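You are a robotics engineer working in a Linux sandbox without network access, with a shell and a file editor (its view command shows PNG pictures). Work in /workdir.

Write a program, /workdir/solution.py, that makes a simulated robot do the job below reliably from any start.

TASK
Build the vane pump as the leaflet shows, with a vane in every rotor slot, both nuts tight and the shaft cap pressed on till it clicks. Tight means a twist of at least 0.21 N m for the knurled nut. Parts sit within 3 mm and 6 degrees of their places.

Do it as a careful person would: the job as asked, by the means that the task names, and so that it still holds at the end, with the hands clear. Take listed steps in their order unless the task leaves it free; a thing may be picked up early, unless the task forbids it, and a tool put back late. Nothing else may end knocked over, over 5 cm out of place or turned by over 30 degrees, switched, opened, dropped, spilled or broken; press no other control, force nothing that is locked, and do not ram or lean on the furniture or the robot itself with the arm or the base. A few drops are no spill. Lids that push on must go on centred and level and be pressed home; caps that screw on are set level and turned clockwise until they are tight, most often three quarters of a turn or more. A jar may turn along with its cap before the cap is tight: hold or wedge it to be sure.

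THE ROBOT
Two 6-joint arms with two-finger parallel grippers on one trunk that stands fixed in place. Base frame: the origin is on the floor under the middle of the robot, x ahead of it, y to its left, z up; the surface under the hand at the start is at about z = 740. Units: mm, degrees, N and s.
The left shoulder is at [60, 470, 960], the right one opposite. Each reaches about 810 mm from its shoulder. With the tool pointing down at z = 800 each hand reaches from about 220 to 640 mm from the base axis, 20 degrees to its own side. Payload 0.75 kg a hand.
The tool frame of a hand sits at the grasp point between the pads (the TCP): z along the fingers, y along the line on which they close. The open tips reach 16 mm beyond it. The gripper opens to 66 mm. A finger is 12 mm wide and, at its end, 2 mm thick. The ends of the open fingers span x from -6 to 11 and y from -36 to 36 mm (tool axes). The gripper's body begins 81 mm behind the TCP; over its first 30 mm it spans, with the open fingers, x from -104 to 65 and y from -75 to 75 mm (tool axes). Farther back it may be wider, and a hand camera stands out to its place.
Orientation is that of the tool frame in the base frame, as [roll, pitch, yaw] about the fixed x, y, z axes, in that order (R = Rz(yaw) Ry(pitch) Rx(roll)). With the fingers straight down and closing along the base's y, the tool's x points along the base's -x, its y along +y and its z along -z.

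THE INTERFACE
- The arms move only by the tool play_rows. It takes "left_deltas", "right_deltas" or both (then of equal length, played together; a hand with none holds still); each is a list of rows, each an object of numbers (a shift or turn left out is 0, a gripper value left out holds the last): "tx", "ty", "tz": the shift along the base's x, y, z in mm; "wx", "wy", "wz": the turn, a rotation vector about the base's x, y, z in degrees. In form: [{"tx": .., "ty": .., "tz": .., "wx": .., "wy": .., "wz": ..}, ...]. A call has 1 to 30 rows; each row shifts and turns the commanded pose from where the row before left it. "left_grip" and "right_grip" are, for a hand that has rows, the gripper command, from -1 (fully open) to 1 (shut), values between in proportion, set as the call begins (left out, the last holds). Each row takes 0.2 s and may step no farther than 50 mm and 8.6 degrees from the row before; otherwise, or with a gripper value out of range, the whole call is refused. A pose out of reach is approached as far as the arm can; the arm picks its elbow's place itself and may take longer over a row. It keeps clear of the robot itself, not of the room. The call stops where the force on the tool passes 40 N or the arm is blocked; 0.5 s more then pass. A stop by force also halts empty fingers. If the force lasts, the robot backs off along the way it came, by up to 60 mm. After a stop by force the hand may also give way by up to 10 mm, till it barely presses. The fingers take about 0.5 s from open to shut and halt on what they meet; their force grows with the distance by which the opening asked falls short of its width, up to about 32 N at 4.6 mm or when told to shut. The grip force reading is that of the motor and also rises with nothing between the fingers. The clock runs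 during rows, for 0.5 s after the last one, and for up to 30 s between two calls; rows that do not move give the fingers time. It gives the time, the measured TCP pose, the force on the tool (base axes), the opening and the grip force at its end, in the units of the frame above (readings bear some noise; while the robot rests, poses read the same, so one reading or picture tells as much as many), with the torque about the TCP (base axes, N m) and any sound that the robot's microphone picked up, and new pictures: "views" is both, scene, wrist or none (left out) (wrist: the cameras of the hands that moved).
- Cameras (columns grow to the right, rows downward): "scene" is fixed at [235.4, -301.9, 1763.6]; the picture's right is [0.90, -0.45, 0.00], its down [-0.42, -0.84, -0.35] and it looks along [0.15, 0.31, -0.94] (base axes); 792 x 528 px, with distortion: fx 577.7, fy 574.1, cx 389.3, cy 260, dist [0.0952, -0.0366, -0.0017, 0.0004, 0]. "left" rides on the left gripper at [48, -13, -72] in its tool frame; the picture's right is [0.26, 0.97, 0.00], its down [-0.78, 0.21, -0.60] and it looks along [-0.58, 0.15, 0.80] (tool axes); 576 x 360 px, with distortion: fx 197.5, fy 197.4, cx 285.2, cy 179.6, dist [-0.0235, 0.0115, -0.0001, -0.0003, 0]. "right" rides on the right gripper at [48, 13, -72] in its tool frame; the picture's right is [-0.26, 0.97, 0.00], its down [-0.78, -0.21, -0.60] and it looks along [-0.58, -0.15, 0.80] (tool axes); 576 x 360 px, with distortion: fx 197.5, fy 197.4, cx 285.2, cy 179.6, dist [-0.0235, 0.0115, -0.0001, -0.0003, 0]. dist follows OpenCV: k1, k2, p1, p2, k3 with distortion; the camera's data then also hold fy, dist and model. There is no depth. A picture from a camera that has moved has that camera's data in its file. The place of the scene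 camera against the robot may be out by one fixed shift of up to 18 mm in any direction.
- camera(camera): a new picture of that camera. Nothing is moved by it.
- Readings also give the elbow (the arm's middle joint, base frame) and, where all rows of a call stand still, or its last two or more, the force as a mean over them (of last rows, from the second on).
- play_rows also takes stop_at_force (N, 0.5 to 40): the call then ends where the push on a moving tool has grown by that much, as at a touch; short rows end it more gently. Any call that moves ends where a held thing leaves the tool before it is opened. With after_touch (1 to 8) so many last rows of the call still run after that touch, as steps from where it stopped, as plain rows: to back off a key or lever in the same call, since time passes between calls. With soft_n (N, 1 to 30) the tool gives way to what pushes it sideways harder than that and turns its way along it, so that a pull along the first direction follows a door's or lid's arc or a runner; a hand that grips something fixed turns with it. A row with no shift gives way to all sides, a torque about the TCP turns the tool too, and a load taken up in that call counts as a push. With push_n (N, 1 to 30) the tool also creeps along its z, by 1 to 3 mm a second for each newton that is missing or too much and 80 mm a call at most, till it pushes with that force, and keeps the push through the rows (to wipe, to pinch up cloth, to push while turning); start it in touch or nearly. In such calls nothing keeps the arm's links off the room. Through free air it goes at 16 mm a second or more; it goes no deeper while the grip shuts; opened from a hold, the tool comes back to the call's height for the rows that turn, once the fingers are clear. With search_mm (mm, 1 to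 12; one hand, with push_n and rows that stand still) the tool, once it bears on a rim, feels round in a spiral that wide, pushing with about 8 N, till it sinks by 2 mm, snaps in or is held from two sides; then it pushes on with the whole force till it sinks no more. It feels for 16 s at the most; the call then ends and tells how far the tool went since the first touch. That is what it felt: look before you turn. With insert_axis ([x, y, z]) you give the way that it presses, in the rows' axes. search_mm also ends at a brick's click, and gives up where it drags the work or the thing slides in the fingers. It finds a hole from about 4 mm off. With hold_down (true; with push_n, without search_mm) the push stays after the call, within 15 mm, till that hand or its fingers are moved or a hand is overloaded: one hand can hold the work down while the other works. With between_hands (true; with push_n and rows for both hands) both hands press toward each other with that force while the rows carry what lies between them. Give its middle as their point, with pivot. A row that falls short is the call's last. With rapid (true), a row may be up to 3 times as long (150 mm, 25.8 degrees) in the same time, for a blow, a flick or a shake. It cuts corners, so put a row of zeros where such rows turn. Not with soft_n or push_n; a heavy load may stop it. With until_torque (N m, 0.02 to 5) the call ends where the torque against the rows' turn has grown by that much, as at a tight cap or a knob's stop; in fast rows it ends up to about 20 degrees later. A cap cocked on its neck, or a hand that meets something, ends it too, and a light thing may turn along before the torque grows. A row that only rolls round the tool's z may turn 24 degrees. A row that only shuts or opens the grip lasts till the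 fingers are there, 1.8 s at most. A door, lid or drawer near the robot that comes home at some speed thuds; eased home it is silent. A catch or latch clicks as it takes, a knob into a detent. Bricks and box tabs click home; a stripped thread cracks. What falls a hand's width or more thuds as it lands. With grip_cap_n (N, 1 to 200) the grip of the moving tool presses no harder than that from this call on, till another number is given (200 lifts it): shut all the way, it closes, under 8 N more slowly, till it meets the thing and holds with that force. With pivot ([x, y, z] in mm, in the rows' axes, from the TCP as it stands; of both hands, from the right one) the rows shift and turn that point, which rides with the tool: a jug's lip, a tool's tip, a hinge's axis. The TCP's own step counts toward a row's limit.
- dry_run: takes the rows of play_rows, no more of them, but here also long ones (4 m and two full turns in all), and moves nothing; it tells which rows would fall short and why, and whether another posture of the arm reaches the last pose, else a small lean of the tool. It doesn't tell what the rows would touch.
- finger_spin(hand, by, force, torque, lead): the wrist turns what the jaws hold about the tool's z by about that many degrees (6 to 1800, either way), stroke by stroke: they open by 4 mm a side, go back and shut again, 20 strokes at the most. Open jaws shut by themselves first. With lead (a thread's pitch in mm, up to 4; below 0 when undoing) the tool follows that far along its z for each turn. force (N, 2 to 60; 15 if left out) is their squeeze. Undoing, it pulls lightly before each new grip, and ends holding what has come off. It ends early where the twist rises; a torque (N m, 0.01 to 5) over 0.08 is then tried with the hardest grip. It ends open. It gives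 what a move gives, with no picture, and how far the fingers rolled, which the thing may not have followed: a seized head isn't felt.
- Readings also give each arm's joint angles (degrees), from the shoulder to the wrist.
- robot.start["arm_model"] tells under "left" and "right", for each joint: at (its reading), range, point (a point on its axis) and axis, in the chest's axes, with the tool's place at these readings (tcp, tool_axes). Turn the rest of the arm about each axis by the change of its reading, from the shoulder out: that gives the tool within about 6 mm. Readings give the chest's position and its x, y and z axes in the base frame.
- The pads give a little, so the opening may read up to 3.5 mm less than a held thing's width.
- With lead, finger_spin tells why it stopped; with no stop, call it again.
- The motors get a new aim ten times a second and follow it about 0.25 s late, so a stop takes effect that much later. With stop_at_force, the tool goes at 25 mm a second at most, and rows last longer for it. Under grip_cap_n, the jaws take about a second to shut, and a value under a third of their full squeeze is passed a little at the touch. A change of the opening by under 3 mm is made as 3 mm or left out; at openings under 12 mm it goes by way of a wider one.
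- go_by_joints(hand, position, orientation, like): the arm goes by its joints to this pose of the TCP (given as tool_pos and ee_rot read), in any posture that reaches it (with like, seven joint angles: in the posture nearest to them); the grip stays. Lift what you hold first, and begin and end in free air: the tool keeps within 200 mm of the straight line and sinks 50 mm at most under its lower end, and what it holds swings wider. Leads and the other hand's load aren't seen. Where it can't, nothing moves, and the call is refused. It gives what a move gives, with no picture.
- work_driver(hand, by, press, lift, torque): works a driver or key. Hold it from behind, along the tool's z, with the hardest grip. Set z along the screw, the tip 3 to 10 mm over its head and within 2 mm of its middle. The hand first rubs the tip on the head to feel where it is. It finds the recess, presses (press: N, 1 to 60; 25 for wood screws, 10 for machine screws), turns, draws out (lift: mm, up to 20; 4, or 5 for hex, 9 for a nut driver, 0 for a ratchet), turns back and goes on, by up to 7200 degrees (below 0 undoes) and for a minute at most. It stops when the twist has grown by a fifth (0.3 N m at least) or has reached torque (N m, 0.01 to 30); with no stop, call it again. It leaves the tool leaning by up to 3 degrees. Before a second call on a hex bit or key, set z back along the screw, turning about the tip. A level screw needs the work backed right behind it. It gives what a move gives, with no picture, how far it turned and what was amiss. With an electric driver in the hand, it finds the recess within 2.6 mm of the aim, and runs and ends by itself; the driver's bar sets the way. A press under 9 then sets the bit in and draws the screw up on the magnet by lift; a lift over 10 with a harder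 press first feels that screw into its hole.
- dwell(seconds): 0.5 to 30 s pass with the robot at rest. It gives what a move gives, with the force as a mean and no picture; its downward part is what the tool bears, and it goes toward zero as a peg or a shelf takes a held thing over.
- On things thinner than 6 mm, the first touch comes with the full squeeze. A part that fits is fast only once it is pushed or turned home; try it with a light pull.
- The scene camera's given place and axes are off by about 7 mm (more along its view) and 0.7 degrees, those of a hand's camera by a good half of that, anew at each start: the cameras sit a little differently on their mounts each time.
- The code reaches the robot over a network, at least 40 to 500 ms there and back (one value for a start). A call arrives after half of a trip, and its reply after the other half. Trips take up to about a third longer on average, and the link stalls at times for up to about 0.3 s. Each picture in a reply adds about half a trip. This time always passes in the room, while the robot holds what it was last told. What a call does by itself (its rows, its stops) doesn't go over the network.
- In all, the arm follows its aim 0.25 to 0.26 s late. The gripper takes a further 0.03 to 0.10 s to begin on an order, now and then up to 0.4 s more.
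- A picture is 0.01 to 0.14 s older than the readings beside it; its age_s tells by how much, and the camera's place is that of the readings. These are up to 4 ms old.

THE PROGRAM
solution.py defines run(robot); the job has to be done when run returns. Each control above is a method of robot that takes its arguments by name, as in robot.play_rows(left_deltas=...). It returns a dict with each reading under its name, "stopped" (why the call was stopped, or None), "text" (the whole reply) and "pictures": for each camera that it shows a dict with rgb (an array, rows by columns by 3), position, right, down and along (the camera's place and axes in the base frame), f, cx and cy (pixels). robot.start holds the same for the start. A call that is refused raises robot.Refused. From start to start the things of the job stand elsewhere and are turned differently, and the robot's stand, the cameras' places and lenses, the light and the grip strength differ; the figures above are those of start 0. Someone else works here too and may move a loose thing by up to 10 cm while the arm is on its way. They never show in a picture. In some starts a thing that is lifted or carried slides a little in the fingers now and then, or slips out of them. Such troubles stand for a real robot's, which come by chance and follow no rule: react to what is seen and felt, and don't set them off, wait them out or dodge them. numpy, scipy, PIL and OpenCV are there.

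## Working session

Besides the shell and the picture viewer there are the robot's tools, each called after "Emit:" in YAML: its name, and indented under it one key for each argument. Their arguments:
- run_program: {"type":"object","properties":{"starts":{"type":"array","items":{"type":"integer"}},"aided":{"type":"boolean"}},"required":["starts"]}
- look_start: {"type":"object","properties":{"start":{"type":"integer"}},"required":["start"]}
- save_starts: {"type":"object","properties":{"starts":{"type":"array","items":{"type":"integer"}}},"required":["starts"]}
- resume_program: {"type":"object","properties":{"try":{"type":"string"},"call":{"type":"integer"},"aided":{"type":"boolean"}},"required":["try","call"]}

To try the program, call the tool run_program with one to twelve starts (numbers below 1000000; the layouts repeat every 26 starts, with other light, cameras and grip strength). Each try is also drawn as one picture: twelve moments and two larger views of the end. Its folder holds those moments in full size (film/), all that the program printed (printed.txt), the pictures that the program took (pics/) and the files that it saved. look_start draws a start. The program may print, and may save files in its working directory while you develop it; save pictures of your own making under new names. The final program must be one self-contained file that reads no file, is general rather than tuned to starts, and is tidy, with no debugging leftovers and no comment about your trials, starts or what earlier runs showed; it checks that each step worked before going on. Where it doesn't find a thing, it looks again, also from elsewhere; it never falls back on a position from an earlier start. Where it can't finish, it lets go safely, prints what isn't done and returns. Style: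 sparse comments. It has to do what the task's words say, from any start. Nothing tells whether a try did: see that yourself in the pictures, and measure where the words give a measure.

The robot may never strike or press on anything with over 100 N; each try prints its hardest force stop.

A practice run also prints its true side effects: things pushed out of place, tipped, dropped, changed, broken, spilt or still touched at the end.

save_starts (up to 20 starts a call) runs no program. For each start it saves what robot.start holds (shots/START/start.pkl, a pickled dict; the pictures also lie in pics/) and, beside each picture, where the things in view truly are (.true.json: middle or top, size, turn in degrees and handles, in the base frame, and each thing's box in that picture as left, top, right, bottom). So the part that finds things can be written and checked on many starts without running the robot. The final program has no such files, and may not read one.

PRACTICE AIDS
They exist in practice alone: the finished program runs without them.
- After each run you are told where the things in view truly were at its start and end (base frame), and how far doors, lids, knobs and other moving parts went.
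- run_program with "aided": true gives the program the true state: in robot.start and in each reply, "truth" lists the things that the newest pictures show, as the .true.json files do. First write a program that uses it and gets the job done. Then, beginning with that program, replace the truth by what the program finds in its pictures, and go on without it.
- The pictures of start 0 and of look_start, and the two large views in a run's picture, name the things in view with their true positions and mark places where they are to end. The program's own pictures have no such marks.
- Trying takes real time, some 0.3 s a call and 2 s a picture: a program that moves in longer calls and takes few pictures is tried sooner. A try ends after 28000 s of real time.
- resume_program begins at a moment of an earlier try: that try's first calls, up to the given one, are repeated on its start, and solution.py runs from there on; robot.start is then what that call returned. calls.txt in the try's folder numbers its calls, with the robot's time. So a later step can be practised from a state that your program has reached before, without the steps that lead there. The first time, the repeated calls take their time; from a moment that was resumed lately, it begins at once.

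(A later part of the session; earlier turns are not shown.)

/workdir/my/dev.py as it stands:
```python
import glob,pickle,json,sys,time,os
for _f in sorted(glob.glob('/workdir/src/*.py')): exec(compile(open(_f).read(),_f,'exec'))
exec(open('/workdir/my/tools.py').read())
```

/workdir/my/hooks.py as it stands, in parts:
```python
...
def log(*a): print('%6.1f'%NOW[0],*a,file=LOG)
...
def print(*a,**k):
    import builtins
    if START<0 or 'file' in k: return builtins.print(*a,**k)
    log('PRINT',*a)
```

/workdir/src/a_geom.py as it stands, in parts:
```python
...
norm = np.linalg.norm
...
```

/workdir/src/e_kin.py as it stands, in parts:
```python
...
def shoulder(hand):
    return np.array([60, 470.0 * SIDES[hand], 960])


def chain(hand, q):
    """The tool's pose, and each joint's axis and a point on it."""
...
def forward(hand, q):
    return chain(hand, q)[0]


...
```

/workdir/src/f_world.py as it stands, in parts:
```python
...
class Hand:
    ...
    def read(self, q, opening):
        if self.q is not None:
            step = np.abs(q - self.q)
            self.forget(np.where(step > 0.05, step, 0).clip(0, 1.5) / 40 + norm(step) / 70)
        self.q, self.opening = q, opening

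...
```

```bash
cd /workdir; awk '$1>=522 && $1<=765' runs/024_start28/log.txt | grep -v "   off" | sed 's/held \[[^]]*\]//; s/body:[^ ]*//; s/ring:[^ ]*//; s/l\[[^]]*\] r\[[^]]*\]//' | cut -c1-120 | awk '{printf "%s%s", $0, ($2=="mv"?" |":"\n")}' | sed 's/  */ /g' | cut -c1-220
```

```text
 522.0 mv l 4 [479 102 894] miss [1.3 -0.3 6.3] 0.8 Fz -2 | 522.9 look 115 t0.3 inB [0.4 1.4 71.6 -0.2]
 524.6 mv l 1 [479 102 893] miss [0.6 -0.3 1] 0.3 Fz -5 | 525.5 look 116 t0.3 inB [0.3 0.5 64.8 0.3]
 528.3 mv l 7 c [479 101 889] miss [-0.1 -0.4 5] 0.5 Fz -3 | 529.3 look 117 t0.5 inB [0.5 -0.3 65.1 0.2]
 532.1 mv l 7 c [479 101 889] miss [0.9 0.1 6.2] 0.6 Fz -4 | 533.1 look 118 t0.3 inB [0.1 1 66.5 0.2]
 535.9 mv l 7 c [479 101 891] miss [1.1 -0.3 6.4] 0.5 Fz -5 | 536.9 look 119 t0.3 inB [0.4 1.1 68.4 0.1]
 538.7 mv l 2 c [479 101 902] miss [1.4 0.1 0.6] 0.3 Fz -7 | 539.7 look 120 t0.7 inB [-0.2 1.2 74.6 0.1]
 541.5 mv l 1 [480 101 901] miss [1 -1 2.4] 0.5 Fz -6 | 542.7 mv l 1 [479 101 901] miss [0.7 -1.4 1] 0.3 Fz -4 | 543.6 look 121 t0.9 inB [0.9 0.7 73.1 -0.2]
 545.2 mv l 1 [479 101 902] miss [-0.7 0.6 -1] 0.2 Fz -7 | 546.4 mv l 1 [479 101 901] miss [0.1 0 0.8] 0.1 Fz -5 | 547.4 look 122 t1.0 inB [0.2 0.3 72.5 -0.1]
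 550.2 mv l 7 c [479 101 892] miss [-0.2 0.2 1.3] 0.1 Fz -6 | 551.2 look 123 t0.4 inB [0.2 -0.1 64.7 0.1]
 554.0 mv l 7 c [479 101 889] miss [-0.1 -0.3 4.1] 0.3 Fz -6 | 555.0 look 124 t0.5 inB [0.5 -0.2 64.3 0]
 557.8 mv l 7 c [479 101 888] miss [0.4 -0.1 3.1] 0.3 Fz -6 | 558.8 look 125 t0.5 inB [0.2 0.2 63 0]
 561.6 mv l 7 c [479 101 887] miss [0.4 0.6 3.1] 0.3 Fz -4 | 562.6 look 126 t0.4 inB [-0.6 0.2 61.6 -0.2]
 565.4 mv l 7 c [479 101 886] miss [2.3 0.4 6.1] 0.6 Fz -4 | 566.4 look 127 t0.1 inB [-0.3 2.2 63 0.1]
 568.2 mv l 2 c [479 101 897] miss [1.2 0.6 -0.2] 0.2 Fz -11 | 569.1 look 128 t0.3 inB [-0.2 1.3 68.7 0.2]
 570.8 mv l 1 [479 101 896] miss [0.4 -0.5 1.8] 0.3 Fz -6 | 571.8 mv l 1 [479 101 896] miss [0.1 -0.9 2.1] 0.2 Fz -7 | 572.7 look 129 t0.6 inB [0.9 0.2 69.4 0.1]
 574.3 mv l 1 [479 101 896] miss [0.1 -0.8 1.2] 0.4 Fz -7 | 575.5 mv l 1 [479 101 897] miss [-0.8 0.7 0.2] 0.3 Fz -9 | 576.4 look 130 t0.7 inB [-0.9 -0.9 68 0.1]
 578.1 mv l 1 [479 101 897] miss [-0.5 0 0.7] 0.2 Fz -9 | 579.0 look 131 t0.8 inB [0.1 -0.5 69 0.1]
 581.9 mv l 7 c [479 101 892] miss [1.5 0.4 4.7] 0.5 Fz -5 | 582.8 look 132 t0.3 inB [-0.7 1.7 68.3 -0.1]
 585.7 mv l 7 c [479 101 892] miss [0.5 -0.5 5.4] 0.5 Fz -4 | 586.6 look 133 t0.4 inB [1.2 1.4 67.7 0.1]
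 589.4 mv l 7 c [479 101 892] miss [0.6 0.3 3] 0.4 Fz -5 | 590.4 look 134 t0.5 inB [0.1 0.1 65.9 -0.2]
 593.2 mv l 7 c [479 101 890] miss [0.8 0.8 3.2] 0.3 Fz -5 | 594.1 look 135 t0.3 inB [-0.9 0.7 64.3 0.2]
 596.9 mv l 7 c [479 101 889] miss [-0.4 0.1 3.2] 0.3 Fz -7 | 597.9 look 136 t0.6 inB [-0.1 -0.5 63 0]
 600.7 mv l 7 c [479 101 887] miss [1 0.1 3.3] 0.3 Fz -5 | 601.6 look 137 t0.4 inB [-0.1 0.9 62.1 0.1]
 604.5 mv l 7 c [479 101 886] miss [0.9 -0.9 4.4] 0.6 Fz -4 | 605.4 look 138 t0.5 inB [1.1 0.9 61.7 0.3]
 607.2 mv l 2 c [479 101 895] miss [0.3 -0.2 0.6] 0.3 Fz -9 | 608.2 look 139 t0.7 inB [0.3 0.4 67.1 0]
 611.0 mv l 7 c [479 101 891] miss [0.2 1.2 1.6] 0.2 Fz -4 | 611.9 look 140 t0.9 inB [-1.1 0.1 64 0]
 614.7 mv l 7 c [479 101 888] miss [0.7 1 0.6] 0.1 Fz -6 | 615.7 look 141 t0.5 inB [-1.4 0.7 60.9 0]
 618.5 mv l 7 c [479 101 885] miss [0.7 -0.7 3.1] 0.6 Fz -4 | 619.5 look 142 t0.3 inB [0.9 0.5 58.9 0.1]
 622.3 mv l 7 c [479 101 883] miss [1.3 0.7 5.2] 0.5 Fz -1 | 623.2 look 143 t0.1 inB [-0.5 1.5 59.8 0.2]
 625.0 mv l 2 c [479 101 894] miss [0.9 1.2 -1] 0.3 Fz -8 | 626.0 look 144 t0.5 inB [-1.4 1.1 63.7 0.2]
 627.6 mv l 1 [479 101 893] miss [-0.2 -0.6 0.5] 0.3 Fz -7 | 628.5 mv l 1 [479 101 893] miss [0.1 -0.9 3.7] 0.2 Fz -8 | 629.5 look 145 t0.9 inB [0.9 0.2 68.3 -0.3]
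 630.9 mv l 1 [479 101 893] miss [0.4 -0.7 1.8] 0.3 Fz -4 | 631.9 mv l 1 [479 101 893] miss [-0.1 -0.2 0.4] 0.1 Fz -3 | 632.8 look 146 t0.8 inB [0.5 -0.1 63.7 -0.2]
 635.6 mv l 7 c [479 101 888] miss [-0.6 1.4 -0.5] 0.2 Fz -5 | 636.6 look 147 t0.6 inB [-1.3 -0.8 59 -0.1]
 639.4 mv l 7 c [479 101 883] miss [-0.5 0.1 4] 0.3 Fz -5 | 640.4 look 148 t0.5 inB [-0.1 -0.6 58.5 0.2]
 643.2 mv l 7 c [479 101 883] miss [-0.7 0.2 3.5] 0.1 Fz -3 | 644.1 look 149 t0.5 inB [-0.3 -0.8 57.4 0.2]
 647.0 mv l 7 c [479 101 882] miss [-0.5 -0.1 3.9] 0.2 Fz -4 | 647.9 look 150 t0.5 inB [-0.1 -0.6 56.7 0.1]
 649.8 mv l 2 c [479 101 890] miss [-1 -0.5 1.2] 0.1 Fz -12 | 650.8 look 151 t0.2 inB [0.3 -0.1 64.4 0]
 652.4 mv l 1 [479 101 890] miss [0.1 0.2 0] 0.3 Fz -7 | 653.3 look 152 t0.2 inB [-0.1 -0.1 61.3 -0.1]
 656.2 mv l 7 c [479 101 885] miss [0.5 0.6 5.6] 0.4 Fz -4 | 657.1 look 153 t0.1 inB [-0.6 0.6 62.4 0]
 660.0 mv l 7 c [479 101 887] miss [0.2 -0.9 5.9] 0.6 Fz -5 | 660.9 look 154 t0.4 inB [1.1 0.2 63.5 0.1]
 663.7 mv l 7 c [479 101 888] miss [0.9 1.3 4.9] 0.4 Fz -3 | 664.7 look 155 t0.3 inB [-1.2 0.8 63.4 -0.1]
 666.5 mv l 2 c [479 101 897] miss [1.7 0.6 1.9] 0.1 Fz -8 | 667.5 look 156 t0.8 inB [-0.8 1.7 70.2 0]
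 669.1 mv l 1 [479 101 896] miss [0 -0.7 0.8] 0.4 Fz -4 | 670.2 mv l 1 [480 101 897] miss [-2.4 0.7 -1.5] 0.7 Fz -7 | 671.2 look 157 t1.6 inB [-0.7 -2.2 66.7 -0.3]
 672.6 mv l 1 [479 101 895] miss [-1.3 0.6 -0.1] 0.3 Fz -6 | 673.5 mv l 1 [479 101 896] miss [-0.7 0.4 0.4] 0.3 Fz -6 | 674.5 look 158 t1.4 inB [-0.1 -0.7 67.6 0]
 677.3 mv l 7 c [479 101 892] miss [0 0.9 -0.5] 0.2 Fz -4 | 678.3 look 159 t0.5 inB [-1.2 0 62.5 0.1]
 681.1 mv l 7 c [479 101 887] miss [-0.7 0.1 2.8] 0.5 Fz -4 | 682.1 look 160 t0.4 inB [0 -0.7 61.2 -0.1]
 684.9 mv l 7 c [479 101 885] miss [1 -0.1 6.3] 0.6 Fz -6 | 685.8 look 161 t0.2 inB [-0.1 1.1 62.4 -0.1]
 688.6 mv l 7 c [479 101 887] miss [0.5 -1.2 4.9] 0.6 Fz -4 | 689.6 look 162 t0.3 inB [1.4 0.5 62.7 0.2]
 691.4 mv l 2 c [479 101 896] miss [0.3 -0.4 1] 0.2 Fz -8 | 692.3 look 163 t0.8 inB [0.6 0.6 68.5 0]
 694.0 mv l 1 [479 101 896] miss [0.8 -0.5 1] 0.2 Fz -4 | 694.9 mv l 1 [479 101 896] miss [-0.5 1 -1.1] 0.3 Fz -5 | 695.9 look 164 t1.1 inB [-1 -0.7 66.6 -0.3]
 697.5 mv l 1 [479 101 895] miss [0 0 0.2] 0.2 Fz -5 | 698.4 look 165 t0.7 inB [0.2 0.1 67 0.1]
 701.3 mv l 7 c [479 101 891] miss [0.1 0.9 0.6] 0.1 Fz -5 | 702.2 look 166 t0.5 inB [-0.7 -0.1 63.1 0.2]
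 705.0 mv l 7 c [479 101 887] miss [-0.3 0.4 2.2] 0.3 Fz -5 | 706.0 look 167 t0.5 inB [-0.2 -0.3 61.2 0.2]
 708.8 mv l 7 c [479 101 885] miss [0 -0.7 4.3] 0.5 Fz -6 | 709.8 look 168 t0.6 inB [-0.3 -1.2 60.9 0.1]
 711.6 mv l 2 c [479 101 895] miss [-0.2 0.1 -1.5] 0.2 Fz -8 | 712.6 look 169 t0.6 inB [0.1 -0.2 64.3 0.1]
 715.4 mv l 7 c [479 101 889] miss [-0.3 1.2 0.4] 0.2 Fz -7 | 716.3 look 170 t0.6 inB [-1.1 -0.4 60.7 -0.1]
 719.1 mv l 7 c [479 101 885] miss [1.2 0.8 4.7] 0.4 Fz -6 | 720.1 look 171 t0.1 inB [-0.8 1.2 60.9 0.1]
 720.1 PRINT fitting the cam the cam ring does not go in
 722.5 mv l 5 c [480 102 913] miss [0.4 0.2 1.1] 0.2 Fz -10 | 728.2 mv r 23 [300 -400 1000] miss [0.8 -0.2 1.1] 0.5 Fz 1 | 729.9 STOPPED play_rows stopped in row 5 (left hand): the force on the tool passed its limit at 4
 729.9 mv l 21 [280 399 801] miss [182.3 -279.3 99.5] 30.4 Fz -6 | 729.9 PRINT fitting the cam the left hand was held up on its way
 731.5 mv l 3 c [462 120 913] miss [4.8 -4.1 12.4] 1.8 Fz -11 | 732.7 mv r 1 [300 -400 1000] miss [2.7 0 -5.7] 1.0 Fz -3 | 737.7 mv l 20 [280 399 801] miss [7 -5.8 15.2] 2.1 Fz -9 | 738.6 look 172 l[2.6 1.9 0.3] t8.6 inB
 742.1 mv l 11 [278 397 774] miss [5.4 -4.5 13.9] 2.2 Fz -2 | 743.9 mv l 5 c [278 397 769] miss [4.8 -4.8 13.2] 2.1 Fz -1 | 745.6 mv l 5 c [278 397 764] miss [5.3 -4.5 13] 2.0 Fz -2 | 748.1 grip l 66.0 -> 66.0 [2.1 -0.6 
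 750.3 mv l 6 [288 388 836] miss [7.1 -5.8 17.2] 2.6 Fz -5 | 751.2 look 173 l[-1.8 0.1 -0.6] 
 754.0 grip r 58.2 -> 58.3 [0.6 0.2 0]
 756.4 mv l 3 [285 377 881] miss [6.8 -5.3 18.1] 2.4 Fz -4 | 757.4 look 174 l[1.5 0.3 -0.3] 
 758.9 mv l 2 [286 377 865] miss [5.7 -5.1 15.4] 1.9 Fz 3 | 759.8 look 175 l[0.4 0.4 0.3] 
 761.2 mv l 1 [286 377 864] miss [5.2 -5 15.2] 1.7 Fz 3 | 762.2 look 176 l[0.2 -0.1 0.2] 
 762.2 direct 1.6 detour 2.5
```

```bash
cd /workdir; grep -h STOPPED runs/0*/log.txt | cut -c1-330; cat > /tmp/w/t4.py <<'E'
exec(open('/workdir/my/dev.py').read())
M=pickle.load(open('runs/024_start28/moves.pkl','rb'))
k=[i for i,m in enumerate(M) if m[-1]][0]
for m in M[k-100:k-78]+M[k-2:k+1]:
    name,free,w,q0,a0,path,aim,q,lag,st=m
    print(name[0],int(free),len(path),'want',(path[-1]-q0).round(2),'miss',(q-path[-1]).round(2),'aim-q',(aim-q).round(2)[1:3],'lag',lag[1].round(2),lag[2,:2].round(2))
print(M[k][3],M[k][5][:7],M[k][7])
E
python /tmp/w/t4.py | sed 's/  */ /g'
```

```text
 327.6 STOPPED play_rows stopped in row 27 (right hand): the force on the tool passed its limit at 40 N (the readings are from after the stop); the commanded pose is now the measured one
1017.1 STOPPED play_rows stopped in row 5 (right hand): the torque grew by the amount asked; the commanded pose is now the measured one
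1029.3 STOPPED play_rows stopped in row 15 (right hand): the held thing left the tool; the commanded pose is now the measured one
1113.7 STOPPED finger_spin the twist at the wrist rose to the torque asked for
1133.6 STOPPED finger_spin the twist at the wrist rose to the torque asked for
1172.7 STOPPED finger_spin it turns too hard, or the strokes slip, at about 0.45 N m
1195.6 STOPPED finger_spin the twist at the wrist rose to the torque asked for
1216.6 STOPPED finger_spin the twist at the wrist rose to the torque asked for
1235.0 STOPPED finger_spin the twist at the wrist rose to the torque asked for
1252.2 STOPPED finger_spin the twist at the wrist rose to the torque asked for
1273.4 STOPPED finger_spin the twist at the wrist rose to the torque asked for
1295.9 STOPPED finger_spin the twist at the wrist rose to the torque asked for
1321.6 STOPPED finger_spin the grip shut on nothing
 729.9 STOPPED play_rows stopped in row 5 (left hand): the force on the tool passed its limit at 40 N (the readings are from after the stop); the commanded pose is now the measured one
 426.3 STOPPED play_rows stopped in row 7 (left hand): the force on the tool passed its limit at 40 N (the readings are from after the stop); the commanded pose is now the measured one
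 430.7 STOPPED play_rows stopped in row 5 (left hand): the force on the tool passed its limit at 40 N (the readings are from after the stop); the commanded pose is now the measured one
 434.4 STOPPED play_rows stopped in row 4 (left hand): the force on the tool passed its limit at 40 N (the readings are from after the stop); the commanded pose is now the measured one
 438.0 STOPPED play_rows stopped in row 5 (left hand): the force on the tool passed its limit at 40 N (the readings are from after the stop); the commanded pose is now the measured one
 558.6 STOPPED play_rows stopped in row 7 (left hand): the force on the tool passed its limit at 40 N (the readings are from after the stop); the commanded pose is now the measured one
2462.1 STOPPED play_rows stopped in row 8 (left hand): the held thing left the tool; the commanded pose is now the measured one
r 0 7 want [-0.23 1.44 -0.63 1.32 0.28 -0.44] miss [-0.01 -0.33 0.5 0.54 -0.11 -0.58] aim-q [-0.42 -1.18] lag [-1.03 0.96 4.13] [-0.93 0.41]
r 0 7 want [ 0.09 0.61 -0.67 -0.88 -0.06 0.99] miss [-0.03 -0.17 -0.26 0.35 0.04 -0.45] aim-q [-0.59 -1.26] lag [-1.03 0.96 4.13] [-0.93 0.41]
r 0 7 want [ 0.01 0.32 -0.09 -0.57 0.1 1.32] miss [ 0.03 -0.03 -0.6 0.15 0.12 0.08] aim-q [-0.73 -0.93] lag [-1.03 0.96 4.13] [-0.93 0.41]
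r 0 7 want [ 0.02 -0.08 0.68 -0.37 -0.34 0.35] miss [ 0.03 0.12 0.25 0.4 -0.26 -0.41] aim-q [-0.88 -0.92] lag [-1.03 0.96 4.13] [-0.93 0.41]
r 0 7 want [-0.16 0.83 -0.67 0.52 0.7 -0.49] miss [-0.01 -0.22 -0.34 0.43 0.14 -0.35] aim-q [-0.54 -1.16] lag [-1.03 0.96 4.13] [-0.93 0.41]
r 0 2 want [ 0.07 -1.04 0.67 -1.38 -0. 1.58] miss [-0.07 0.09 -0.21 0.02 0.05 -0.2 ] aim-q [-2.77 -0.46] lag [-1.03 0.96 4.13] [-0.93 0.41]
r 0 7 want [ 0.06 0.4 0.08 0.37 -0.29 -0.54] miss [ 0.03 -0.13 0.33 0.23 -0.23 -0.29] aim-q [-0.62 -1.03] lag [-1.03 0.96 4.13] [-0.93 0.41]
r 0 7 want [-0.04 0.58 -0.26 0.36 0.07 -0.41] miss [ 0. -0.09 -0.33 0.36 -0.01 -0.28] aim-q [-0.67 -1.17] lag [-1.03 0.96 4.13] [-0.93 0.41]
r 0 2 want [-0.02 -0.72 -0.08 -1.92 0.71 2.15] miss [ 0.06 -0.09 0.06 0.18 -0.25 -0.15] aim-q [-2.59 -1.55] lag [-1.03 0.96 4.13] [-0.93 0.41]
r 1 1 want [ 0. 0. 0. -0.45 0.13 0.54] miss [-0.03 -0.03 -0.09 0.46 -0.09 -0.55] aim-q [-2.56 -1.38] lag [-1.03 0.96 4.13] [-0.93 0.41]
r 1 1 want [ 0. 0. 0.6 0.54 -0.27 -0.26] miss [ 0.01 -0.09 -0.01 0.76 -0.1 -1.12] aim-q [-2.47 -0.66] lag [-1.03 0.96 4.13] [-0.93 0.41]
r 1 1 want [ 0. 0. 0. -1. 0.13 0.93] miss [ 0.02 -0.04 0.16 0.51 -0.17 -0.7 ] aim-q [-2.48 -0.82] lag [-1.03 0.96 4.13] [-0.93 0.41]
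r 0 7 want [-0.01 0.44 -0.11 -0.01 -0.11 0.42] miss [-0.06 -0.04 0.2 0.54 0.14 -0.56] aim-q [-0.71 -0.87] lag [-1.03 0.96 4.13] [-0.93 0.41]
r 0 7 want [ 0.07 0.52 -0.28 -0.1 -0.19 -0.03] miss [-0.04 -0.2 -0.36 0.28 0.09 -0.1 ] aim-q [-0.56 -1.15] lag [-1.03 0.96 4.13] [-0.93 0.41]
r 0 2 want [-0.01 -0.76 0.14 -1.43 0.49 1.67] miss [-0.02 -0.08 0.29 0.58 -0.23 -0.93] aim-q [-2.6 -0.95] lag [-1.03 0.96 4.13] [-0.93 0.41]
r 0 7 want [ 0.04 0.34 0.18 0.4 -0.39 -0.21] miss [-0.02 -0.2 0.53 0.61 -0.18 -0.79] aim-q [-0.55 -1.2 ] lag [-1.03 0.96 4.13] [-0.93 0.41]
r 0 7 want [ 0.06 0.65 -0.58 -0.36 -0.01 0.32] miss [-0.06 0.1 -0.62 -0.08 0.32 -0.29] aim-q [-0.85 -0.9 ] lag [-1.03 0.96 4.13] [-0.93 0.41]
r 0 7 want [ 0.08 0.06 0.56 0.05 -0.46 0.53] miss [-0.03 -0.09 0.28 0.64 -0.17 -0.73] aim-q [-0.67 -0.96] lag [-1.03 0.96 4.13] [-0.93 0.41]
r 0 7 want [-0.01 0.57 -0.34 0.04 0.15 -0.29] miss [ 0.04 -0.28 -0.1 0.52 -0.1 -0.6 ] aim-q [-0.48 -1.39] lag [-1.03 0.96 4.13] [-0.93 0.41]
r 0 7 want [-0.02 0.19 0.16 -0.47 0.06 0.6 ] miss [-0.01 -0.27 0.36 0.6 -0.37 -0.96] aim-q [-0.49 -1.03] lag [-1.03 0.96 4.13] [-0.93 0.41]
r 0 7 want [ 0.02 1.38 -0.19 0.68 -0.26 -0.82] miss [-0.05 -0.15 -0.45 0.25 0.29 -0.2 ] aim-q [-0.61 -1.04] lag [-1.03 0.96 4.13] [-0.93 0.41]
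r 0 6 want [ 0.09 0.55 0.41 0.13 -0.59 -0.67] miss [-0.05 -0.26 -0.03 0.57 0.16 -0.6 ] aim-q [-0.5 -1.46] lag [-1.03 0.96 4.13] [-0.93 0.41]
l 0 5 want [ 0. -0.98 -2.78 -0.14 3.72 0.53] miss [ 0.01 -0.11 -0. -0.16 -0.03 0.02] aim-q [-3.13 -1.18] lag [-1.89 0.78 3.73] [-0.6 0.34]
r 1 23 want [-62.28 -72.15 72.54 57.15 7.35 -92.93] miss [ 0.2 -0.1 -0.14 -0.38 -0.04 0.24] aim-q [-0.93 -0.01] lag [-1.05 0.96 4.19] [-0.55 0.41]
l 1 21 want [-28.32 -35.69 87.41 7.8 -41.16 -70.18] miss [ 28.07 33.49 -80.42 -7.58 40.82 69.69] aim-q [0. 0.] lag [-1.89 0.78 3.73] [-0.6 0.34]
[ 37.66 40.32 56.3 10.03 76.81 -51.6 ] [[ 37.59 37.08 59.97 10.05 76.39 -51.72]
 [ 37.52 33.84 63.64 10.07 75.98 -51.85]
 [ 37.46 30.59 67.31 10.09 75.56 -51.98]
 [ 37.39 27.35 70.98 10.12 75.14 -52.11]
 [ 35.74 26.02 75.26 10.57 72.82 -56.21]
 [ 34.09 24.68 79.54 11.02 70.5 -60.3 ]
 [ 32.44 23.34 83.82 11.48 68.17 -64.4 ]] [ 37.4 38.12 63.29 10.25 76.47 -52.09]
```

```bash
cd /workdir; cat > /tmp/w/t4.py <<'E'
exec(open('/workdir/my/dev.py').read())
M=pickle.load(open('runs/024_start39/moves.pkl','rb'))
for m in [m for m in M if m[-1]]:
    name,free,w,q0,a0,path,aim,q,lag,st=m
    print(name,w,len(path),'q0',q0.round(1),'step',(path[2]-path[1]).round(1),'end',q.round(1),forward(name,q0)[:3,3].round(),forward(name,path[3])[:3,3].round(),forward(name,q)[:3,3].round())
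M=pickle.load(open('runs/024_start28/moves.pkl','rb'))
k=[i for i,m in enumerate(M) if m[-1]][0]
for m in M[k-72:k-50]:
    name,free,w,q0,a0,path,aim,q,lag,st=m
    print(name[0],int(free),len(path),'want',(path[-1]-q0).round(2)[1:3],'miss',(q-path[-1]).round(2)[[1,2,4]],'aim-q',(aim-q).round(2)[1:3],'lag',lag[1].round(2),lag[2,:2].round(2))
E
python /tmp/w/t4.py | sed 's/  */ /g';  awk '$1>=385 && $1<=445' runs/024_start39/log.txt | cut -c1-150
```

```text
left 3.0 6 q0 [ 31. 62.6 43.9 10.8 57.7 -13.8] step [ 0. -0.6 -0.1 -0.1 0.7 0.2] end [ 31. 62.6 43.1 10.1 61.4 -12.8] [589. 115. 770.] [590. 115. 797.] [582. 120. 772.]
left 3.0 39 q0 [ 31. 62.6 43.1 10.1 61.3 -12.8] step [-0. -2.1 -4.2 -0.5 6.2 1.3] end [ 30.7 62.9 35.7 8.5 71.2 -10.6] [582. 120. 772.] [579. 134. 913.] [584. 126. 804.]
left 3.0 37 q0 [ 30.7 63. 35.7 8.5 71.2 -10.6] step [-0.6 -3.5 3.9 -0.5 0.4 0.5] end [30. 63.1 35.5 7.6 74.5 -9.1] [584. 126. 803.] [572. 162. 878.] [580. 141. 800.]
left 3.0 37 q0 [30. 63. 35.8 7.6 74.2 -9.2] step [-0.6 -3.5 3.9 -0.4 0.2 0.4] end [29.4 63.4 31.7 7.1 79.8 -7.9] [580. 140. 800.] [568. 174. 876.] [580. 148. 817.]
left 3.0 31 q0 [28.3 59.8 46.8 7.5 70. -3.2] step [-0.1 -3. 4.5 0.2 -1.4 -0.4] end [27.4 50.9 66. 8. 63. -4.5] [567. 170. 776.] [535. 189. 804.] [527. 200. 769.]
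left 0.0 7 q0 [ 52. 39.6 65. -24.3 59.8 50.1] step [ 0.1 0. 0.1 -0. -0.1 0.2] end [ 52.5 39.5 66.4 -25.3 58.6 51.3] [476. 52. 900.] [471. 50. 897.] [473. 52. 895.]
r 1 21 want [-72.97 68.73] miss [-0.07 -0.45 -0.18] aim-q [-0.95 -0.07] lag [-1.01 0.96 4.12] [-0.93 0.41]
l 1 16 want [ -3.55 -16.93] miss [-0.4 1.04 -0.29] aim-q [-1.28 -1.03] lag [-1.89 0.78 3.73] [-0.14 0.39]
r 1 23 want [ 70.5 -70.99] miss [ 0.11 -0.14 0.33] aim-q [-0.48 -0.92] lag [-0.96 0.96 4.16] [-0.65 0.41]
l 1 2 want [0.75 0.7 ] miss [-0.76 0.37 -0.21] aim-q [-0.92 -0.9 ] lag [-1.89 0.78 3.73] [-0.64 0.35]
l 1 4 want [0.56 1.27] miss [-0.62 -0.05 -0.08] aim-q [-1.06 -0.61] lag [-1.89 0.78 3.73] [-0.76 0.34]
l 1 1 want [0. 1.46] miss [ 0. -0.2 0.08] aim-q [-1.68 -0.44] lag [-1.89 0.78 3.73] [-0.75 0.34]
l 0 7 want [ 0.88 -0.77] miss [-0.5 0. 0.14] aim-q [-1.18 -0.6 ] lag [-1.89 0.78 3.73] [-0.71 0.34]
l 0 7 want [ 0.57 -0.23] miss [-0.58 -0.11 0.15] aim-q [-1.11 -0.49] lag [-1.89 0.78 3.73] [-0.71 0.34]
l 0 7 want [ 0.52 -0.12] miss [-0.43 -0.41 0.38] aim-q [-1.25 -0.19] lag [-1.89 0.78 3.73] [-0.71 0.34]
l 0 2 want [ 0.06 -1.12] miss [-0. -0.09 -0.15] aim-q [-1.68 -1.19] lag [-1.89 0.78 3.73] [-0.71 0.34]
l 1 1 want [0. 0.43] miss [-0.08 -0.28 -0.04] aim-q [-1.6 -0.32] lag [-1.89 0.78 3.73] [-0.71 0.34]
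l 1 1 want [0. 0.44] miss [ 0.09 -0.33 -0.03] aim-q [-1.78 -0.27] lag [-1.89 0.78 3.73] [-0.71 0.34]
l 1 1 want [0. 0.] miss [-0.01 0.21 0.01] aim-q [-1.73 -0.81] lag [-1.89 0.78 3.73] [-0.71 0.34]
l 1 1 want [0. 0.] miss [-0.04 -0.08 0.07] aim-q [-1.69 -0.74] lag [-1.89 0.78 3.73] [-0.71 0.34]
l 0 7 want [-0.02 1.85] miss [-0.04 -0.19 0.33] aim-q [-1.64 -0.41] lag [-1.89 0.78 3.73] [-0.71 0.34]
l 0 7 want [0.28 0.36] miss [-0.33 -0.16 0.31] aim-q [-1.35 -0.44] lag [-1.89 0.78 3.73] [-0.71 0.34]
l 0 7 want [0.31 0.28] miss [-0.24 -0.13 0.16] aim-q [-1.44 -0.47] lag [-1.89 0.78 3.73] [-0.71 0.34]
l 0 7 want [0.32 0.26] miss [-0.22 -0.18 0.34] aim-q [-1.46 -0.42] lag [-1.89 0.78 3.73] [-0.71 0.34]
l 0 7 want [0.39 0.15] miss [-0.39 -0.47 0.3 ] aim-q [-1.29 -0.13] lag [-1.89 0.78 3.73] [-0.71 0.34]
l 0 2 want [-0.2 -0.62] miss [ 0.11 -0.15 -0. ] aim-q [-3.35 -1.14] lag [-1.89 0.78 3.73] [-0.71 0.34]
l 1 1 want [0. 0.33] miss [-0.19 0.01 -0.13] aim-q [-3.06 -0.61] lag [-1.89 0.78 3.73] [-0.71 0.34]
l 1 1 want [0. 0.34] miss [ 0.06 -0.5 0.41] aim-q [-3.12 -0.1 ] lag [-1.89 0.78 3.73] [-0.71 0.34]
 385.6  mv r 7 c [480 43 855] miss [-0.3 -0.9 1.4] 0.2 Fz 0
 386.5 look 90 r[0.1 0.1 0.5] l[0 0 0.5] body:0.62/188 rotor:0.76/275 held [14.6 0 24.2] t0.5 inB [0.8 0 26.7 119.8]
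 386.5    off [-0.4 -0.7 18.7 0.2 0 -0.2]
 388.9  mv r 7 c [480 43 852] miss [0.1 -0.8 1.2] 0.2 Fz 2
 389.8 look 91 r[0 -0.1 -0.3] l[0 0.2 0] body:0.63/193 rotor:0.75/271 held [14.7 0 24.1] t0.3 inB [0.9 0 22.9 119.9]
 389.8    off [-0.4 -0.8 14.9 0 0.1 -0.1]
 392.4  mv r 7 c [479 43 839] miss [0.4 -0.6 0.1] 0.4 Fz 0
 393.3 look 92 r[-0.5 -0.2 -0.3] l[-0.2 -0.1 -0.1] body:0.63/250 rotor:0.71/216 held [14.3 0 24.1] t0.6 inB [0.8 0 8.8 119.7]
 393.3    off [-0.4 -0.7 0.8 0.4 0.1 -0.3]
 395.9  grip r 50 -> 50.2 [0.8 0.1 -0.1]
 397.8  mv r 5  [480 42 876] miss [0 -1.4 -0.7] 0.2 Fz -4
 398.6 look 93 r[-0.2 0.3 0.5] l[-0.1 -0.2 -0.2] body:0.65/184 rotor:0.75/277
 398.6    seated [-0.1 0 -0.2 0.1 -0.1 0.3] 0.75 TRUE [480 50 821] yaw 30 tilt 0
 398.6 === checkpoint s04 call 241 cpu 31
 404.1  mv r 20  [300 -400 1000] miss [1.9 1.5 2.4] 0.8 Fz 1
 408.8  mv l 19  [550 104 869] miss [0 1.5 5.1] 0.5 Fz -1
 409.6 look 94 l[-4 0.9 0.9] ring:0.81/170
 409.6 direct inf detour 1.9
 412.4  mv l 5  [578 131 831] miss [1 2.5 -4.1] 0.7 Fz -2
 413.2 look 95 l[-1.1 0.7 -1] ring:0.80/205
 415.5  mv l 5  [591 117 787] miss [0 0.5 1.7] 0.4 Fz 1
 416.4 look 96 l[-0.5 0 -0.4] ring:0.79/262
 418.0  mv l 3  [591 115 773] miss [1.2 0.9 1] 0.4 Fz 2
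 418.9 look 97 l[-0.2 0.1 -0.2] ring:0.77/262
 420.1  mv l 1  [591 115 772] miss [0.2 0.2 -3] 0.2 Fz 2
 421.1  mv l 1  [591 115 772] miss [-0.2 -0.9 -0.8] 0.3 Fz 1
 422.8  grip l 0 -> 24.0 [0.2 0.2 0.1]
 423.6 look 98 l[0 0 0] ring:0.77/258 held [12 -35.7 28.2] t10.3 inB [-37.3 83.7 -56.4 -41.3]
 426.3 STOPPED play_rows stopped in row 7 (left hand): the force on the tool passed its limit at 40 N (the readings are from after the stop); the comm
 426.3  mv l 6  [591 114 811] miss [-7.1 5.1 -38.9] 3.0 Fz -1
 427.1 look 99 l[0 0 0] ring:0.72/267 held [11.9 -35.7 28.1] t12.4 inB [-43.1 75.9 -55 -41.1]
 428.3  mv r 1  [300 -400 1000] miss [0.8 0.3 -6.4] 1.0 Fz -4
 430.7 STOPPED play_rows stopped in row 5 (left hand): the force on the tool passed its limit at 40 N (the readings are from after the stop); the comm
 430.7  mv l 39  [314 109 805] miss [271.1 15.8 -1] 70.7 Fz -2
 430.7 PRINT fitting the cam ring: the left hand was held up on its way
 432.0  mv r 1  [300 -400 1000] miss [0.4 -0.4 2.4] 1.2 Fz -0
 434.4 STOPPED play_rows stopped in row 4 (left hand): the force on the tool passed its limit at 40 N (the readings are from after the stop); the comm
 434.4  mv l 37  [314 109 805] miss [267.2 29.6 -4.6] 72.9 Fz -4
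 434.4 PRINT fitting the cam ring: the left hand was held up on its way
 435.7  mv r 1  [300 -400 1000] miss [1.1 0.7 -4.8] 0.7 Fz -2
 438.0 STOPPED play_rows stopped in row 5 (left hand): the force on the tool passed its limit at 40 N (the readings are from after the stop); the comm
 438.0  mv l 37  [314 109 805] miss [267.8 37.2 12] 74.3 Fz -2
 438.0 PRINT fitting the cam ring: the left hand was held up on its way
 440.4  grip r 58.2 -> 58.2 [0.1 -0.1 -0.2]
 442.2  mv l 5  [555 145 880] miss [4.2 -10.5 17.7] 2.6 Fz 1
 443.1 look 100 l[-1.7 -0.7 2.4] 
 444.5  mv l 2  [553 150 872] miss [2.4 -11.2 17.4] 2.4 Fz -0
```

```bash
cd /workdir; cat > /tmp/w/t4.py <<'E'
exec(open('/workdir/my/dev.py').read())
R=[]
for f in sorted(glob.glob('runs/0[12]*/moves.pkl')):
    try: M=pickle.load(open(f,'rb'))
    except Exception: continue
    for m in M:
        if len(m)!=10: continue
        name,free,w,q0,a0,path,aim,q,lag,st=m
        if len(path)<2 or len(q0)!=6: continue
        P=np.vstack([q0,path]);d=np.diff(P,axis=0)
        up=np.flatnonzero(d[:,1]<-0.2)
        if not len(up): continue
        i=up[0];T=forward(name,P[i]);_,_,pts=chain(name,P[i]);S_=shoulder(name)
        r=norm((T[:3,3]-S_)[:2]);rw=norm((pts[3]-S_)[:2])
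        R.append((w,round(r),round(rw),P[i,1].round(),P[i,2].round(),d[i,1].round(1),d[i,2].round(1),(q-path[-1])[1].round(1),(aim-q)[1].round(1),bool(st),f[5:16],name[0]))
for w,n in((3.0,22),(2.0,10),(1.5,8),(0.0,5)):
    for r in sorted([r for r in R if r[0]==w],key=lambda r:-r[1]-r[2]+8*r[5])[:n]: print(*r)
E
python /tmp/w/t4.py | sed 's/  */ /g'
```

```text
3.0 699 581 61.0 44.0 -0.4 0.4 -0.1 -0.8 False 020_start12 l
3.0 699 581 61.0 44.0 -0.4 0.6 -0.3 -0.6 False 020_start12 l
3.0 698 582 62.0 44.0 -0.4 -0.7 0.0 -2.8 False 020_start12 l
3.0 627 591 63.0 36.0 -1.7 -2.4 36.0 0.0 True 024_start39 l
3.0 629 583 63.0 43.0 -2.1 -4.2 35.8 0.0 True 024_start39 l
3.0 638 581 63.0 44.0 -0.6 -0.0 3.5 0.0 True 024_start39 l
3.0 616 591 63.0 36.0 -1.7 -2.4 36.3 0.0 True 024_start39 l
3.0 589 577 60.0 47.0 -3.0 4.5 -6.1 0.0 True 024_start39 l
3.0 625 550 47.0 58.0 -0.5 1.0 0.2 -1.1 False 020_start0/ l
3.0 597 575 60.0 48.0 -0.6 -0.1 3.4 -4.2 False 024_start39 l
3.0 625 548 49.0 61.0 -0.4 1.2 -0.1 -0.7 False 020_start0/ l
3.0 625 549 48.0 59.0 -0.2 0.6 0.0 -0.9 False 020_start0/ l
3.0 626 547 46.0 59.0 -0.2 0.8 -0.2 -1.2 False 020_start9/ l
3.0 560 545 43.0 57.0 -2.6 3.9 0.5 -3.1 False 020_start6/ l
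3.0 562 538 40.0 56.0 -3.2 3.7 33.5 0.0 True 024_start28 l
3.0 559 550 44.0 53.0 -0.8 1.7 0.8 -3.1 False 020_start6/ l
3.0 551 549 55.0 61.0 -0.7 0.0 3.6 -6.3 False 020_start1/ l
3.0 540 539 51.0 66.0 -3.3 4.3 1.2 -1.1 False 024_start39 l
3.0 558 534 40.0 61.0 -1.6 2.5 0.1 -3.0 False 020_start6/ l
3.0 541 550 54.0 61.0 -1.7 0.9 0.2 -0.8 False 020_start1/ l
3.0 561 540 42.0 57.0 -0.4 0.9 -0.0 -1.6 False 024_start28 l
3.0 563 536 41.0 59.0 -0.6 1.3 0.1 -1.4 False 020_start6/ l
2.0 660 577 56.0 44.0 -0.3 0.9 0.1 -0.6 False 024_start40 l
2.0 661 571 53.0 48.0 -0.3 1.0 0.1 -0.6 False 024_start40 l
2.0 635 568 59.0 52.0 -1.9 4.4 0.2 -2.1 False 020_start12 l
2.0 636 569 64.0 50.0 -0.8 0.2 -0.1 -2.6 False 020_start12 l
2.0 613 582 60.0 43.0 -1.8 -1.4 -0.7 -2.6 False 024_start49 l
2.0 616 582 63.0 43.0 -0.7 -0.0 0.1 -3.4 False 024_start49 l
2.0 627 574 52.0 37.0 -0.3 2.0 0.1 -2.7 False 024_start26 l
2.0 630 564 50.0 50.0 -0.3 0.5 -0.1 -0.4 False 019_start0/ l
2.0 628 563 50.0 50.0 -0.6 1.5 0.4 -0.9 False 019_start0/ l
2.0 630 562 50.0 51.0 -0.3 0.5 0.1 -0.6 False 019_start0/ l
1.5 700 584 59.0 41.0 -0.6 1.4 0.3 -0.5 False 020_start12 l
1.5 700 582 61.0 43.0 -0.2 0.5 0.1 -0.3 False 020_start12 l
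1.5 704 572 59.0 50.0 -0.5 0.3 0.1 -2.8 False 024_start28 r
1.5 704 572 59.0 50.0 -0.4 0.6 0.1 -0.9 False 024_start28 r
1.5 704 571 59.0 50.0 -0.4 -0.0 -0.1 -2.6 False 024_start28 r
1.5 703 571 59.0 50.0 -0.4 0.1 -0.1 -2.6 False 024_start28 r
1.5 704 571 61.0 50.0 -0.2 0.5 -0.3 -0.5 False 024_start28 r
1.5 703 571 59.0 50.0 -0.3 0.5 -0.1 -0.7 False 024_start28 r
0.0 733 575 56.0 46.0 -1.5 -1.8 0.1 -2.3 False 024_start28 r
0.0 734 575 59.0 48.0 -0.6 -0.1 0.0 -2.6 False 024_start28 r
0.0 703 587 61.0 39.0 -2.8 4.1 -0.7 0.0 False 020_start12 l
0.0 701 581 58.0 43.0 -3.5 3.6 -0.9 -0.1 False 020_start12 l
0.0 679 588 60.0 34.0 -3.9 8.6 0.3 -3.2 False 024_start28 r
```

```bash
cd /workdir; cat > /tmp/w/t4.py <<'E'
exec(open('/workdir/my/dev.py').read())
R=[]
for f in sorted(glob.glob('runs/0[12]*/moves.pkl')):
    try: M=pickle.load(open(f,'rb'))
    except Exception: continue
    for k,m in enumerate(M):
        if len(m)!=10: continue
        name,free,w,q0,a0,path,aim,q,lag,st=m
        if len(q0)!=6 or path[-1,1]-q0[1]>-0.5: continue
        def rr(q):
            T=forward(name,q);_,_,pts=chain(name,q);S_=shoulder(name);u=(pts[3]-S_)[:2];u/=norm(u)
            return [round(x) for x in((pts[2]-S_)[:2]@u,(pts[3]-S_)[:2]@u,(T[:3,3]-S_)[:2]@u)]
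        R.append((w,rr(q),len(path),(path[-1,1]-q0[1]).round(1),(q-path[-1])[1].round(1),(aim-q)[1].round(1),bool(st),f[5:16],name[0],k))
for w,n in((3.0,26),(2.0,10),(1.5,6),(0.0,4)):
    for r in sorted([r for r in R if r[0]==w],key=lambda r:-r[1][1]-r[1][2]*.5-r[1][0]*.5)[:n]: print(*r)
E
python /tmp/w/t4.py | sed 's/  */ /g'
```

```text
3.0 [291, 584, 688] 3 -0.8 0.0 -2.8 False 020_start12 l 95
3.0 [294, 591, 626] 39 -35.5 35.8 0.0 True 024_start39 l 127
3.0 [295, 594, 611] 37 -35.9 36.3 0.0 True 024_start39 l 131
3.0 [295, 591, 615] 37 -35.9 36.0 0.0 True 024_start39 l 129
3.0 [294, 583, 628] 6 -3.5 3.5 0.0 True 024_start39 l 125
3.0 [290, 577, 589] 6 -3.4 3.4 -4.2 False 024_start39 l 165
3.0 [278, 551, 535] 6 -3.9 3.6 -6.3 False 020_start1/ l 53
3.0 [251, 548, 561] 1 -0.6 0.4 -3.2 False 020_start6/ l 85
3.0 [250, 546, 561] 1 -0.6 0.2 -3.0 False 020_start6/ l 91
3.0 [250, 546, 560] 2 -1.5 0.8 -3.1 False 020_start6/ l 75
3.0 [245, 540, 561] 1 -0.8 0.2 -3.0 False 020_start6/ l 107
3.0 [270, 538, 539] 31 -2.8 -6.1 0.0 True 024_start39 l 167
3.0 [242, 540, 555] 16 -3.6 -0.4 -1.3 False 024_start28 l 127
3.0 [240, 538, 560] 5 -1.0 -0.1 -3.1 False 024_start28 l 196
3.0 [242, 536, 560] 1 -2.8 0.3 -3.2 False 020_start6/ l 93
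3.0 [241, 535, 560] 1 -3.2 0.1 -2.9 False 020_start6/ l 86
3.0 [239, 532, 560] 1 -2.5 -0.1 -2.8 False 020_start6/ l 115
3.0 [237, 530, 560] 1 -2.8 0.3 -3.1 False 020_start6/ l 108
3.0 [237, 530, 559] 1 -0.7 0.4 -3.3 False 020_start6/ l 127
3.0 [235, 527, 559] 2 -4.9 0.5 -3.1 False 020_start6/ l 76
3.0 [232, 523, 559] 1 -2.6 0.5 -3.3 False 020_start6/ l 116
3.0 [230, 522, 559] 2 -3.0 0.1 -3.0 False 020_start6/ l 97
3.0 [229, 521, 559] 1 -3.4 0.0 -2.8 False 020_start6/ l 87
3.0 [228, 519, 560] 1 -2.9 0.2 -2.9 False 020_start6/ l 100
3.0 [227, 518, 559] 1 -2.9 0.1 -3.0 False 020_start6/ l 109
3.0 [229, 526, 540] 3 -0.5 -0.4 -2.7 False 024_start28 l 199
2.0 [289, 582, 607] 6 -3.5 0.1 -3.4 False 024_start49 l 290
2.0 [270, 567, 647] 10 -4.3 -0.5 -0.4 False 024_start40 l 338
2.0 [288, 568, 622] 6 -4.4 -0.1 -2.6 False 020_start12 l 119
2.0 [273, 572, 620] 3 -0.7 0.1 -2.7 False 024_start26 l 50
2.0 [265, 564, 625] 11 -10.5 -0.7 -2.6 False 024_start49 l 291
2.0 [267, 563, 623] 2 -0.6 0.5 -2.7 False 019_start0/ l 25
2.0 [276, 559, 620] 2 -0.7 0.6 -2.8 False 019_start0/ l 60
2.0 [257, 555, 621] 8 -2.4 -0.0 -1.0 False 019_start0/ l 93
2.0 [256, 555, 616] 8 -1.3 -1.1 -0.1 False 020_start0/ l 56
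2.0 [276, 558, 587] 6 -3.8 0.6 -2.7 False 020_start12 r 133
1.5 [287, 571, 690] 2 -1.0 0.1 -2.8 False 024_start28 r 103
1.5 [286, 571, 690] 2 -0.7 -0.1 -2.6 False 024_start28 r 106
1.5 [286, 570, 690] 2 -0.8 -0.1 -2.6 False 024_start28 r 112
1.5 [284, 583, 651] 2 -0.6 -0.3 -2.5 False 024_start40 l 412
1.5 [284, 583, 648] 2 -0.6 0.1 -2.9 False 024_start40 l 428
1.5 [283, 569, 579] 6 -3.8 0.1 -2.7 False 024_start40 l 362
0.0 [282, 575, 733] 5 -2.9 0.0 -2.6 False 024_start28 r 24
0.0 [292, 587, 694] 5 -3.4 0.4 -2.8 False 020_start12 l 110
0.0 [286, 581, 690] 6 -3.2 0.2 -2.0 False 020_start12 l 176
0.0 [280, 577, 696] 5 -2.2 0.2 -2.5 False 024_start39 r 24
```

```bash
cd /workdir; cat > /tmp/w/t4.py <<'E'
exec(open('/workdir/my/dev.py').read())
for f,a,b in (('020_start1',51,58),('020_start12',84,99)):
    M=pickle.load(open(f'runs/{f}/moves.pkl','rb'));L=[l for l in open(f'runs/{f}/log.txt') if ' mv ' in l]
    for k in range(a,b):
        name,free,w,q0,a0,path,aim,q,lag,st=M[k]
        print(k,name[0],w,len(path),'q0',q0[1:3].round(1),'want',(path[-1]-q0)[1:3].round(1),'miss',(q-path[-1])[1:3].round(1),'aim-q',(aim-q)[1:3].round(1),L[k].split(']')[0][-14:],L[k].split('Fz')[1].strip())
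E
python /tmp/w/t4.py | sed 's/  */ /g'; grep -n "ring" runs/020_start12/log.txt | head -3;  grep -n "ring" runs/020_start1/log.txt | head -8 | cut -c1-200
```

```text
51 l 0.0 3 q0 [54.4 57.9] want [0.5 2.2] miss [-0.4 1. ] aim-q [ 0.1 -0.7] [606 514 779 3
52 l 0.0 1 q0 [54.5 61.1] want [0. 0.] miss [ 0.1 -0. ] aim-q [-0.4 -0.7] [606 514 778 1
53 l 3.0 6 q0 [54.5 61.1] want [-3.9 -0.5] miss [ 3.6 -0.1] aim-q [-6.3 -0.9] [606 514 817 -22
54 l 3.0 15 q0 [54.1 60.6] want [-22.4 15.5] miss [ 0.2 -0.1] aim-q [-0.8 -0.2] 5 [469 97 917 -3
55 l 3.0 2 q0 [32. 76.1] want [0.6 2. ] miss [0. 0.2] aim-q [-0.8 -0.4] 2 [469 97 901 -2
56 l 3.0 3 q0 [32.7 78.4] want [0.6 0.3] miss [-0.1 0.1] aim-q [-0.7 -0.4] 3 [469 97 894 -2
57 l 3.0 1 q0 [33.2 78.8] want [0. 0.] miss [0.2 0. ] aim-q [-0.9 -0.5] 1 [468 97 892 -4
84 l 3.0 1 q0 [59.7 44.4] want [0. 0.] miss [0. 0.1] aim-q [-1. -1.7] [483 -90 893 -5
85 l 3.0 1 q0 [59.8 44.8] want [ 0. -0.8] miss [0.1 0.1] aim-q [-1.2 -1.7] [483 -90 894 -3
86 l 3.0 7 q0 [59.9 44.2] want [ 0.8 -0.8] miss [0. 0.4] aim-q [-1. -1.1] c [483 -90 889 -3
87 l 3.0 7 q0 [60.7 43.8] want [ 1. -0.3] miss [-0.5 0.1] aim-q [-0.5 -0.8] c [483 -90 877 2
88 l 3.0 7 q0 [61.2 43.6] want [0.3 0.2] miss [-0.3 0.2] aim-q [-0.7 -0.8] c [483 -90 877 5
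89 l 3.0 7 q0 [61.3 44. ] want [0. 0.4] miss [-0.1 -0.2] aim-q [-0.8 -0.5] c [483 -90 877 5
90 l 3.0 7 q0 [61.2 44.1] want [-0. 0.7] miss [-0.3 0.2] aim-q [-0.6 -0.9] c [483 -90 878 3
91 l 3.0 2 q0 [60.8 44.8] want [-0.1 -1.1] miss [0.2 0.1] aim-q [-3. -1.7] c [483 -90 887 -10
92 l 3.0 1 q0 [60.9 43.7] want [ 0. -0.5] miss [ 0. -0.3] aim-q [-2.8 -1.4] [483 -90 886 -8
93 l 3.0 7 q0 [60.8 43. ] want [0.8 0.8] miss [-0.3 0.2] aim-q [-0.6 -0.9] c [483 -89 878 1
94 l 3.0 7 q0 [61.3 44. ] want [ 0.4 -0.4] miss [-0.2 -0.1] aim-q [-0.8 -0.5] c [483 -89 877 2
95 l 3.0 3 q0 [61.6 43.5] want [-0.8 -3. ] miss [0. 0.9] aim-q [-2.8 -2.5] c [483 -92 887 -10
96 l 3.0 2 q0 [60.8 41.3] want [ 0.2 -3.9] miss [-0.1 1.3] aim-q [-0.8 -2.9] [484 -94 884 -6
97 l 3.0 1 q0 [60.8 38.7] want [ 0. -1.] miss [0.1 0.4] aim-q [-1.1 -2. ] [484 -94 884 -5
98 l 3.0 1 q0 [61. 37.9] want [ 0. -0.7] miss [-0. 0.8] aim-q [-1.1 -2.4] [484 -94 884 -6
174: 283.6 look 58 l[0.1 -0.4 0.7] ring:0.77/196
176: 287.5 look 59 l[1 0.2 0.6] ring:0.60/251
179: 291.9 look 60 l[0.2 0.5 0.3] ring:0.55/253
113: 157.0 look 40 l[0.6 0.2 -1.8] ring:0.68/201
115: 161.0 look 41 l[-1.3 -1.3 -1.9] ring:0.77/199
117: 164.1 look 42 l[0.2 -0.4 -0.2] ring:0.70/267
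120: 167.1 look 43 l[-0.1 0 0.1] ring:0.73/276
123: 170.2 look 44 l[0 0 0] ring:0.71/281 held [10.4 0 24.4] t16.8 inB [-419.4 121.9 -50.1 40.7]
125: 173.0 look 45 l[0 0 0] ring:0.68/281 held [10.4 0 24.4] t20.2 inB [-416.7 111.6 -42.5 40.5]
127: 177.7 look 46 l[0.3 0.3 0.2] body:0.83/59 ring:0.71/280 held [10.3 0 24.5] t0.9 inB [2.4 -1.8 87.1 0.2]
128: 178.7 look 47 l[0 0 -0.1] r[-0.1 -0.1 0.5] body:0.73/154 ring:0.75/384 held [10.4 0 24.5] t1.2 inB [2.1 -1.7 87.1 0.4]
```

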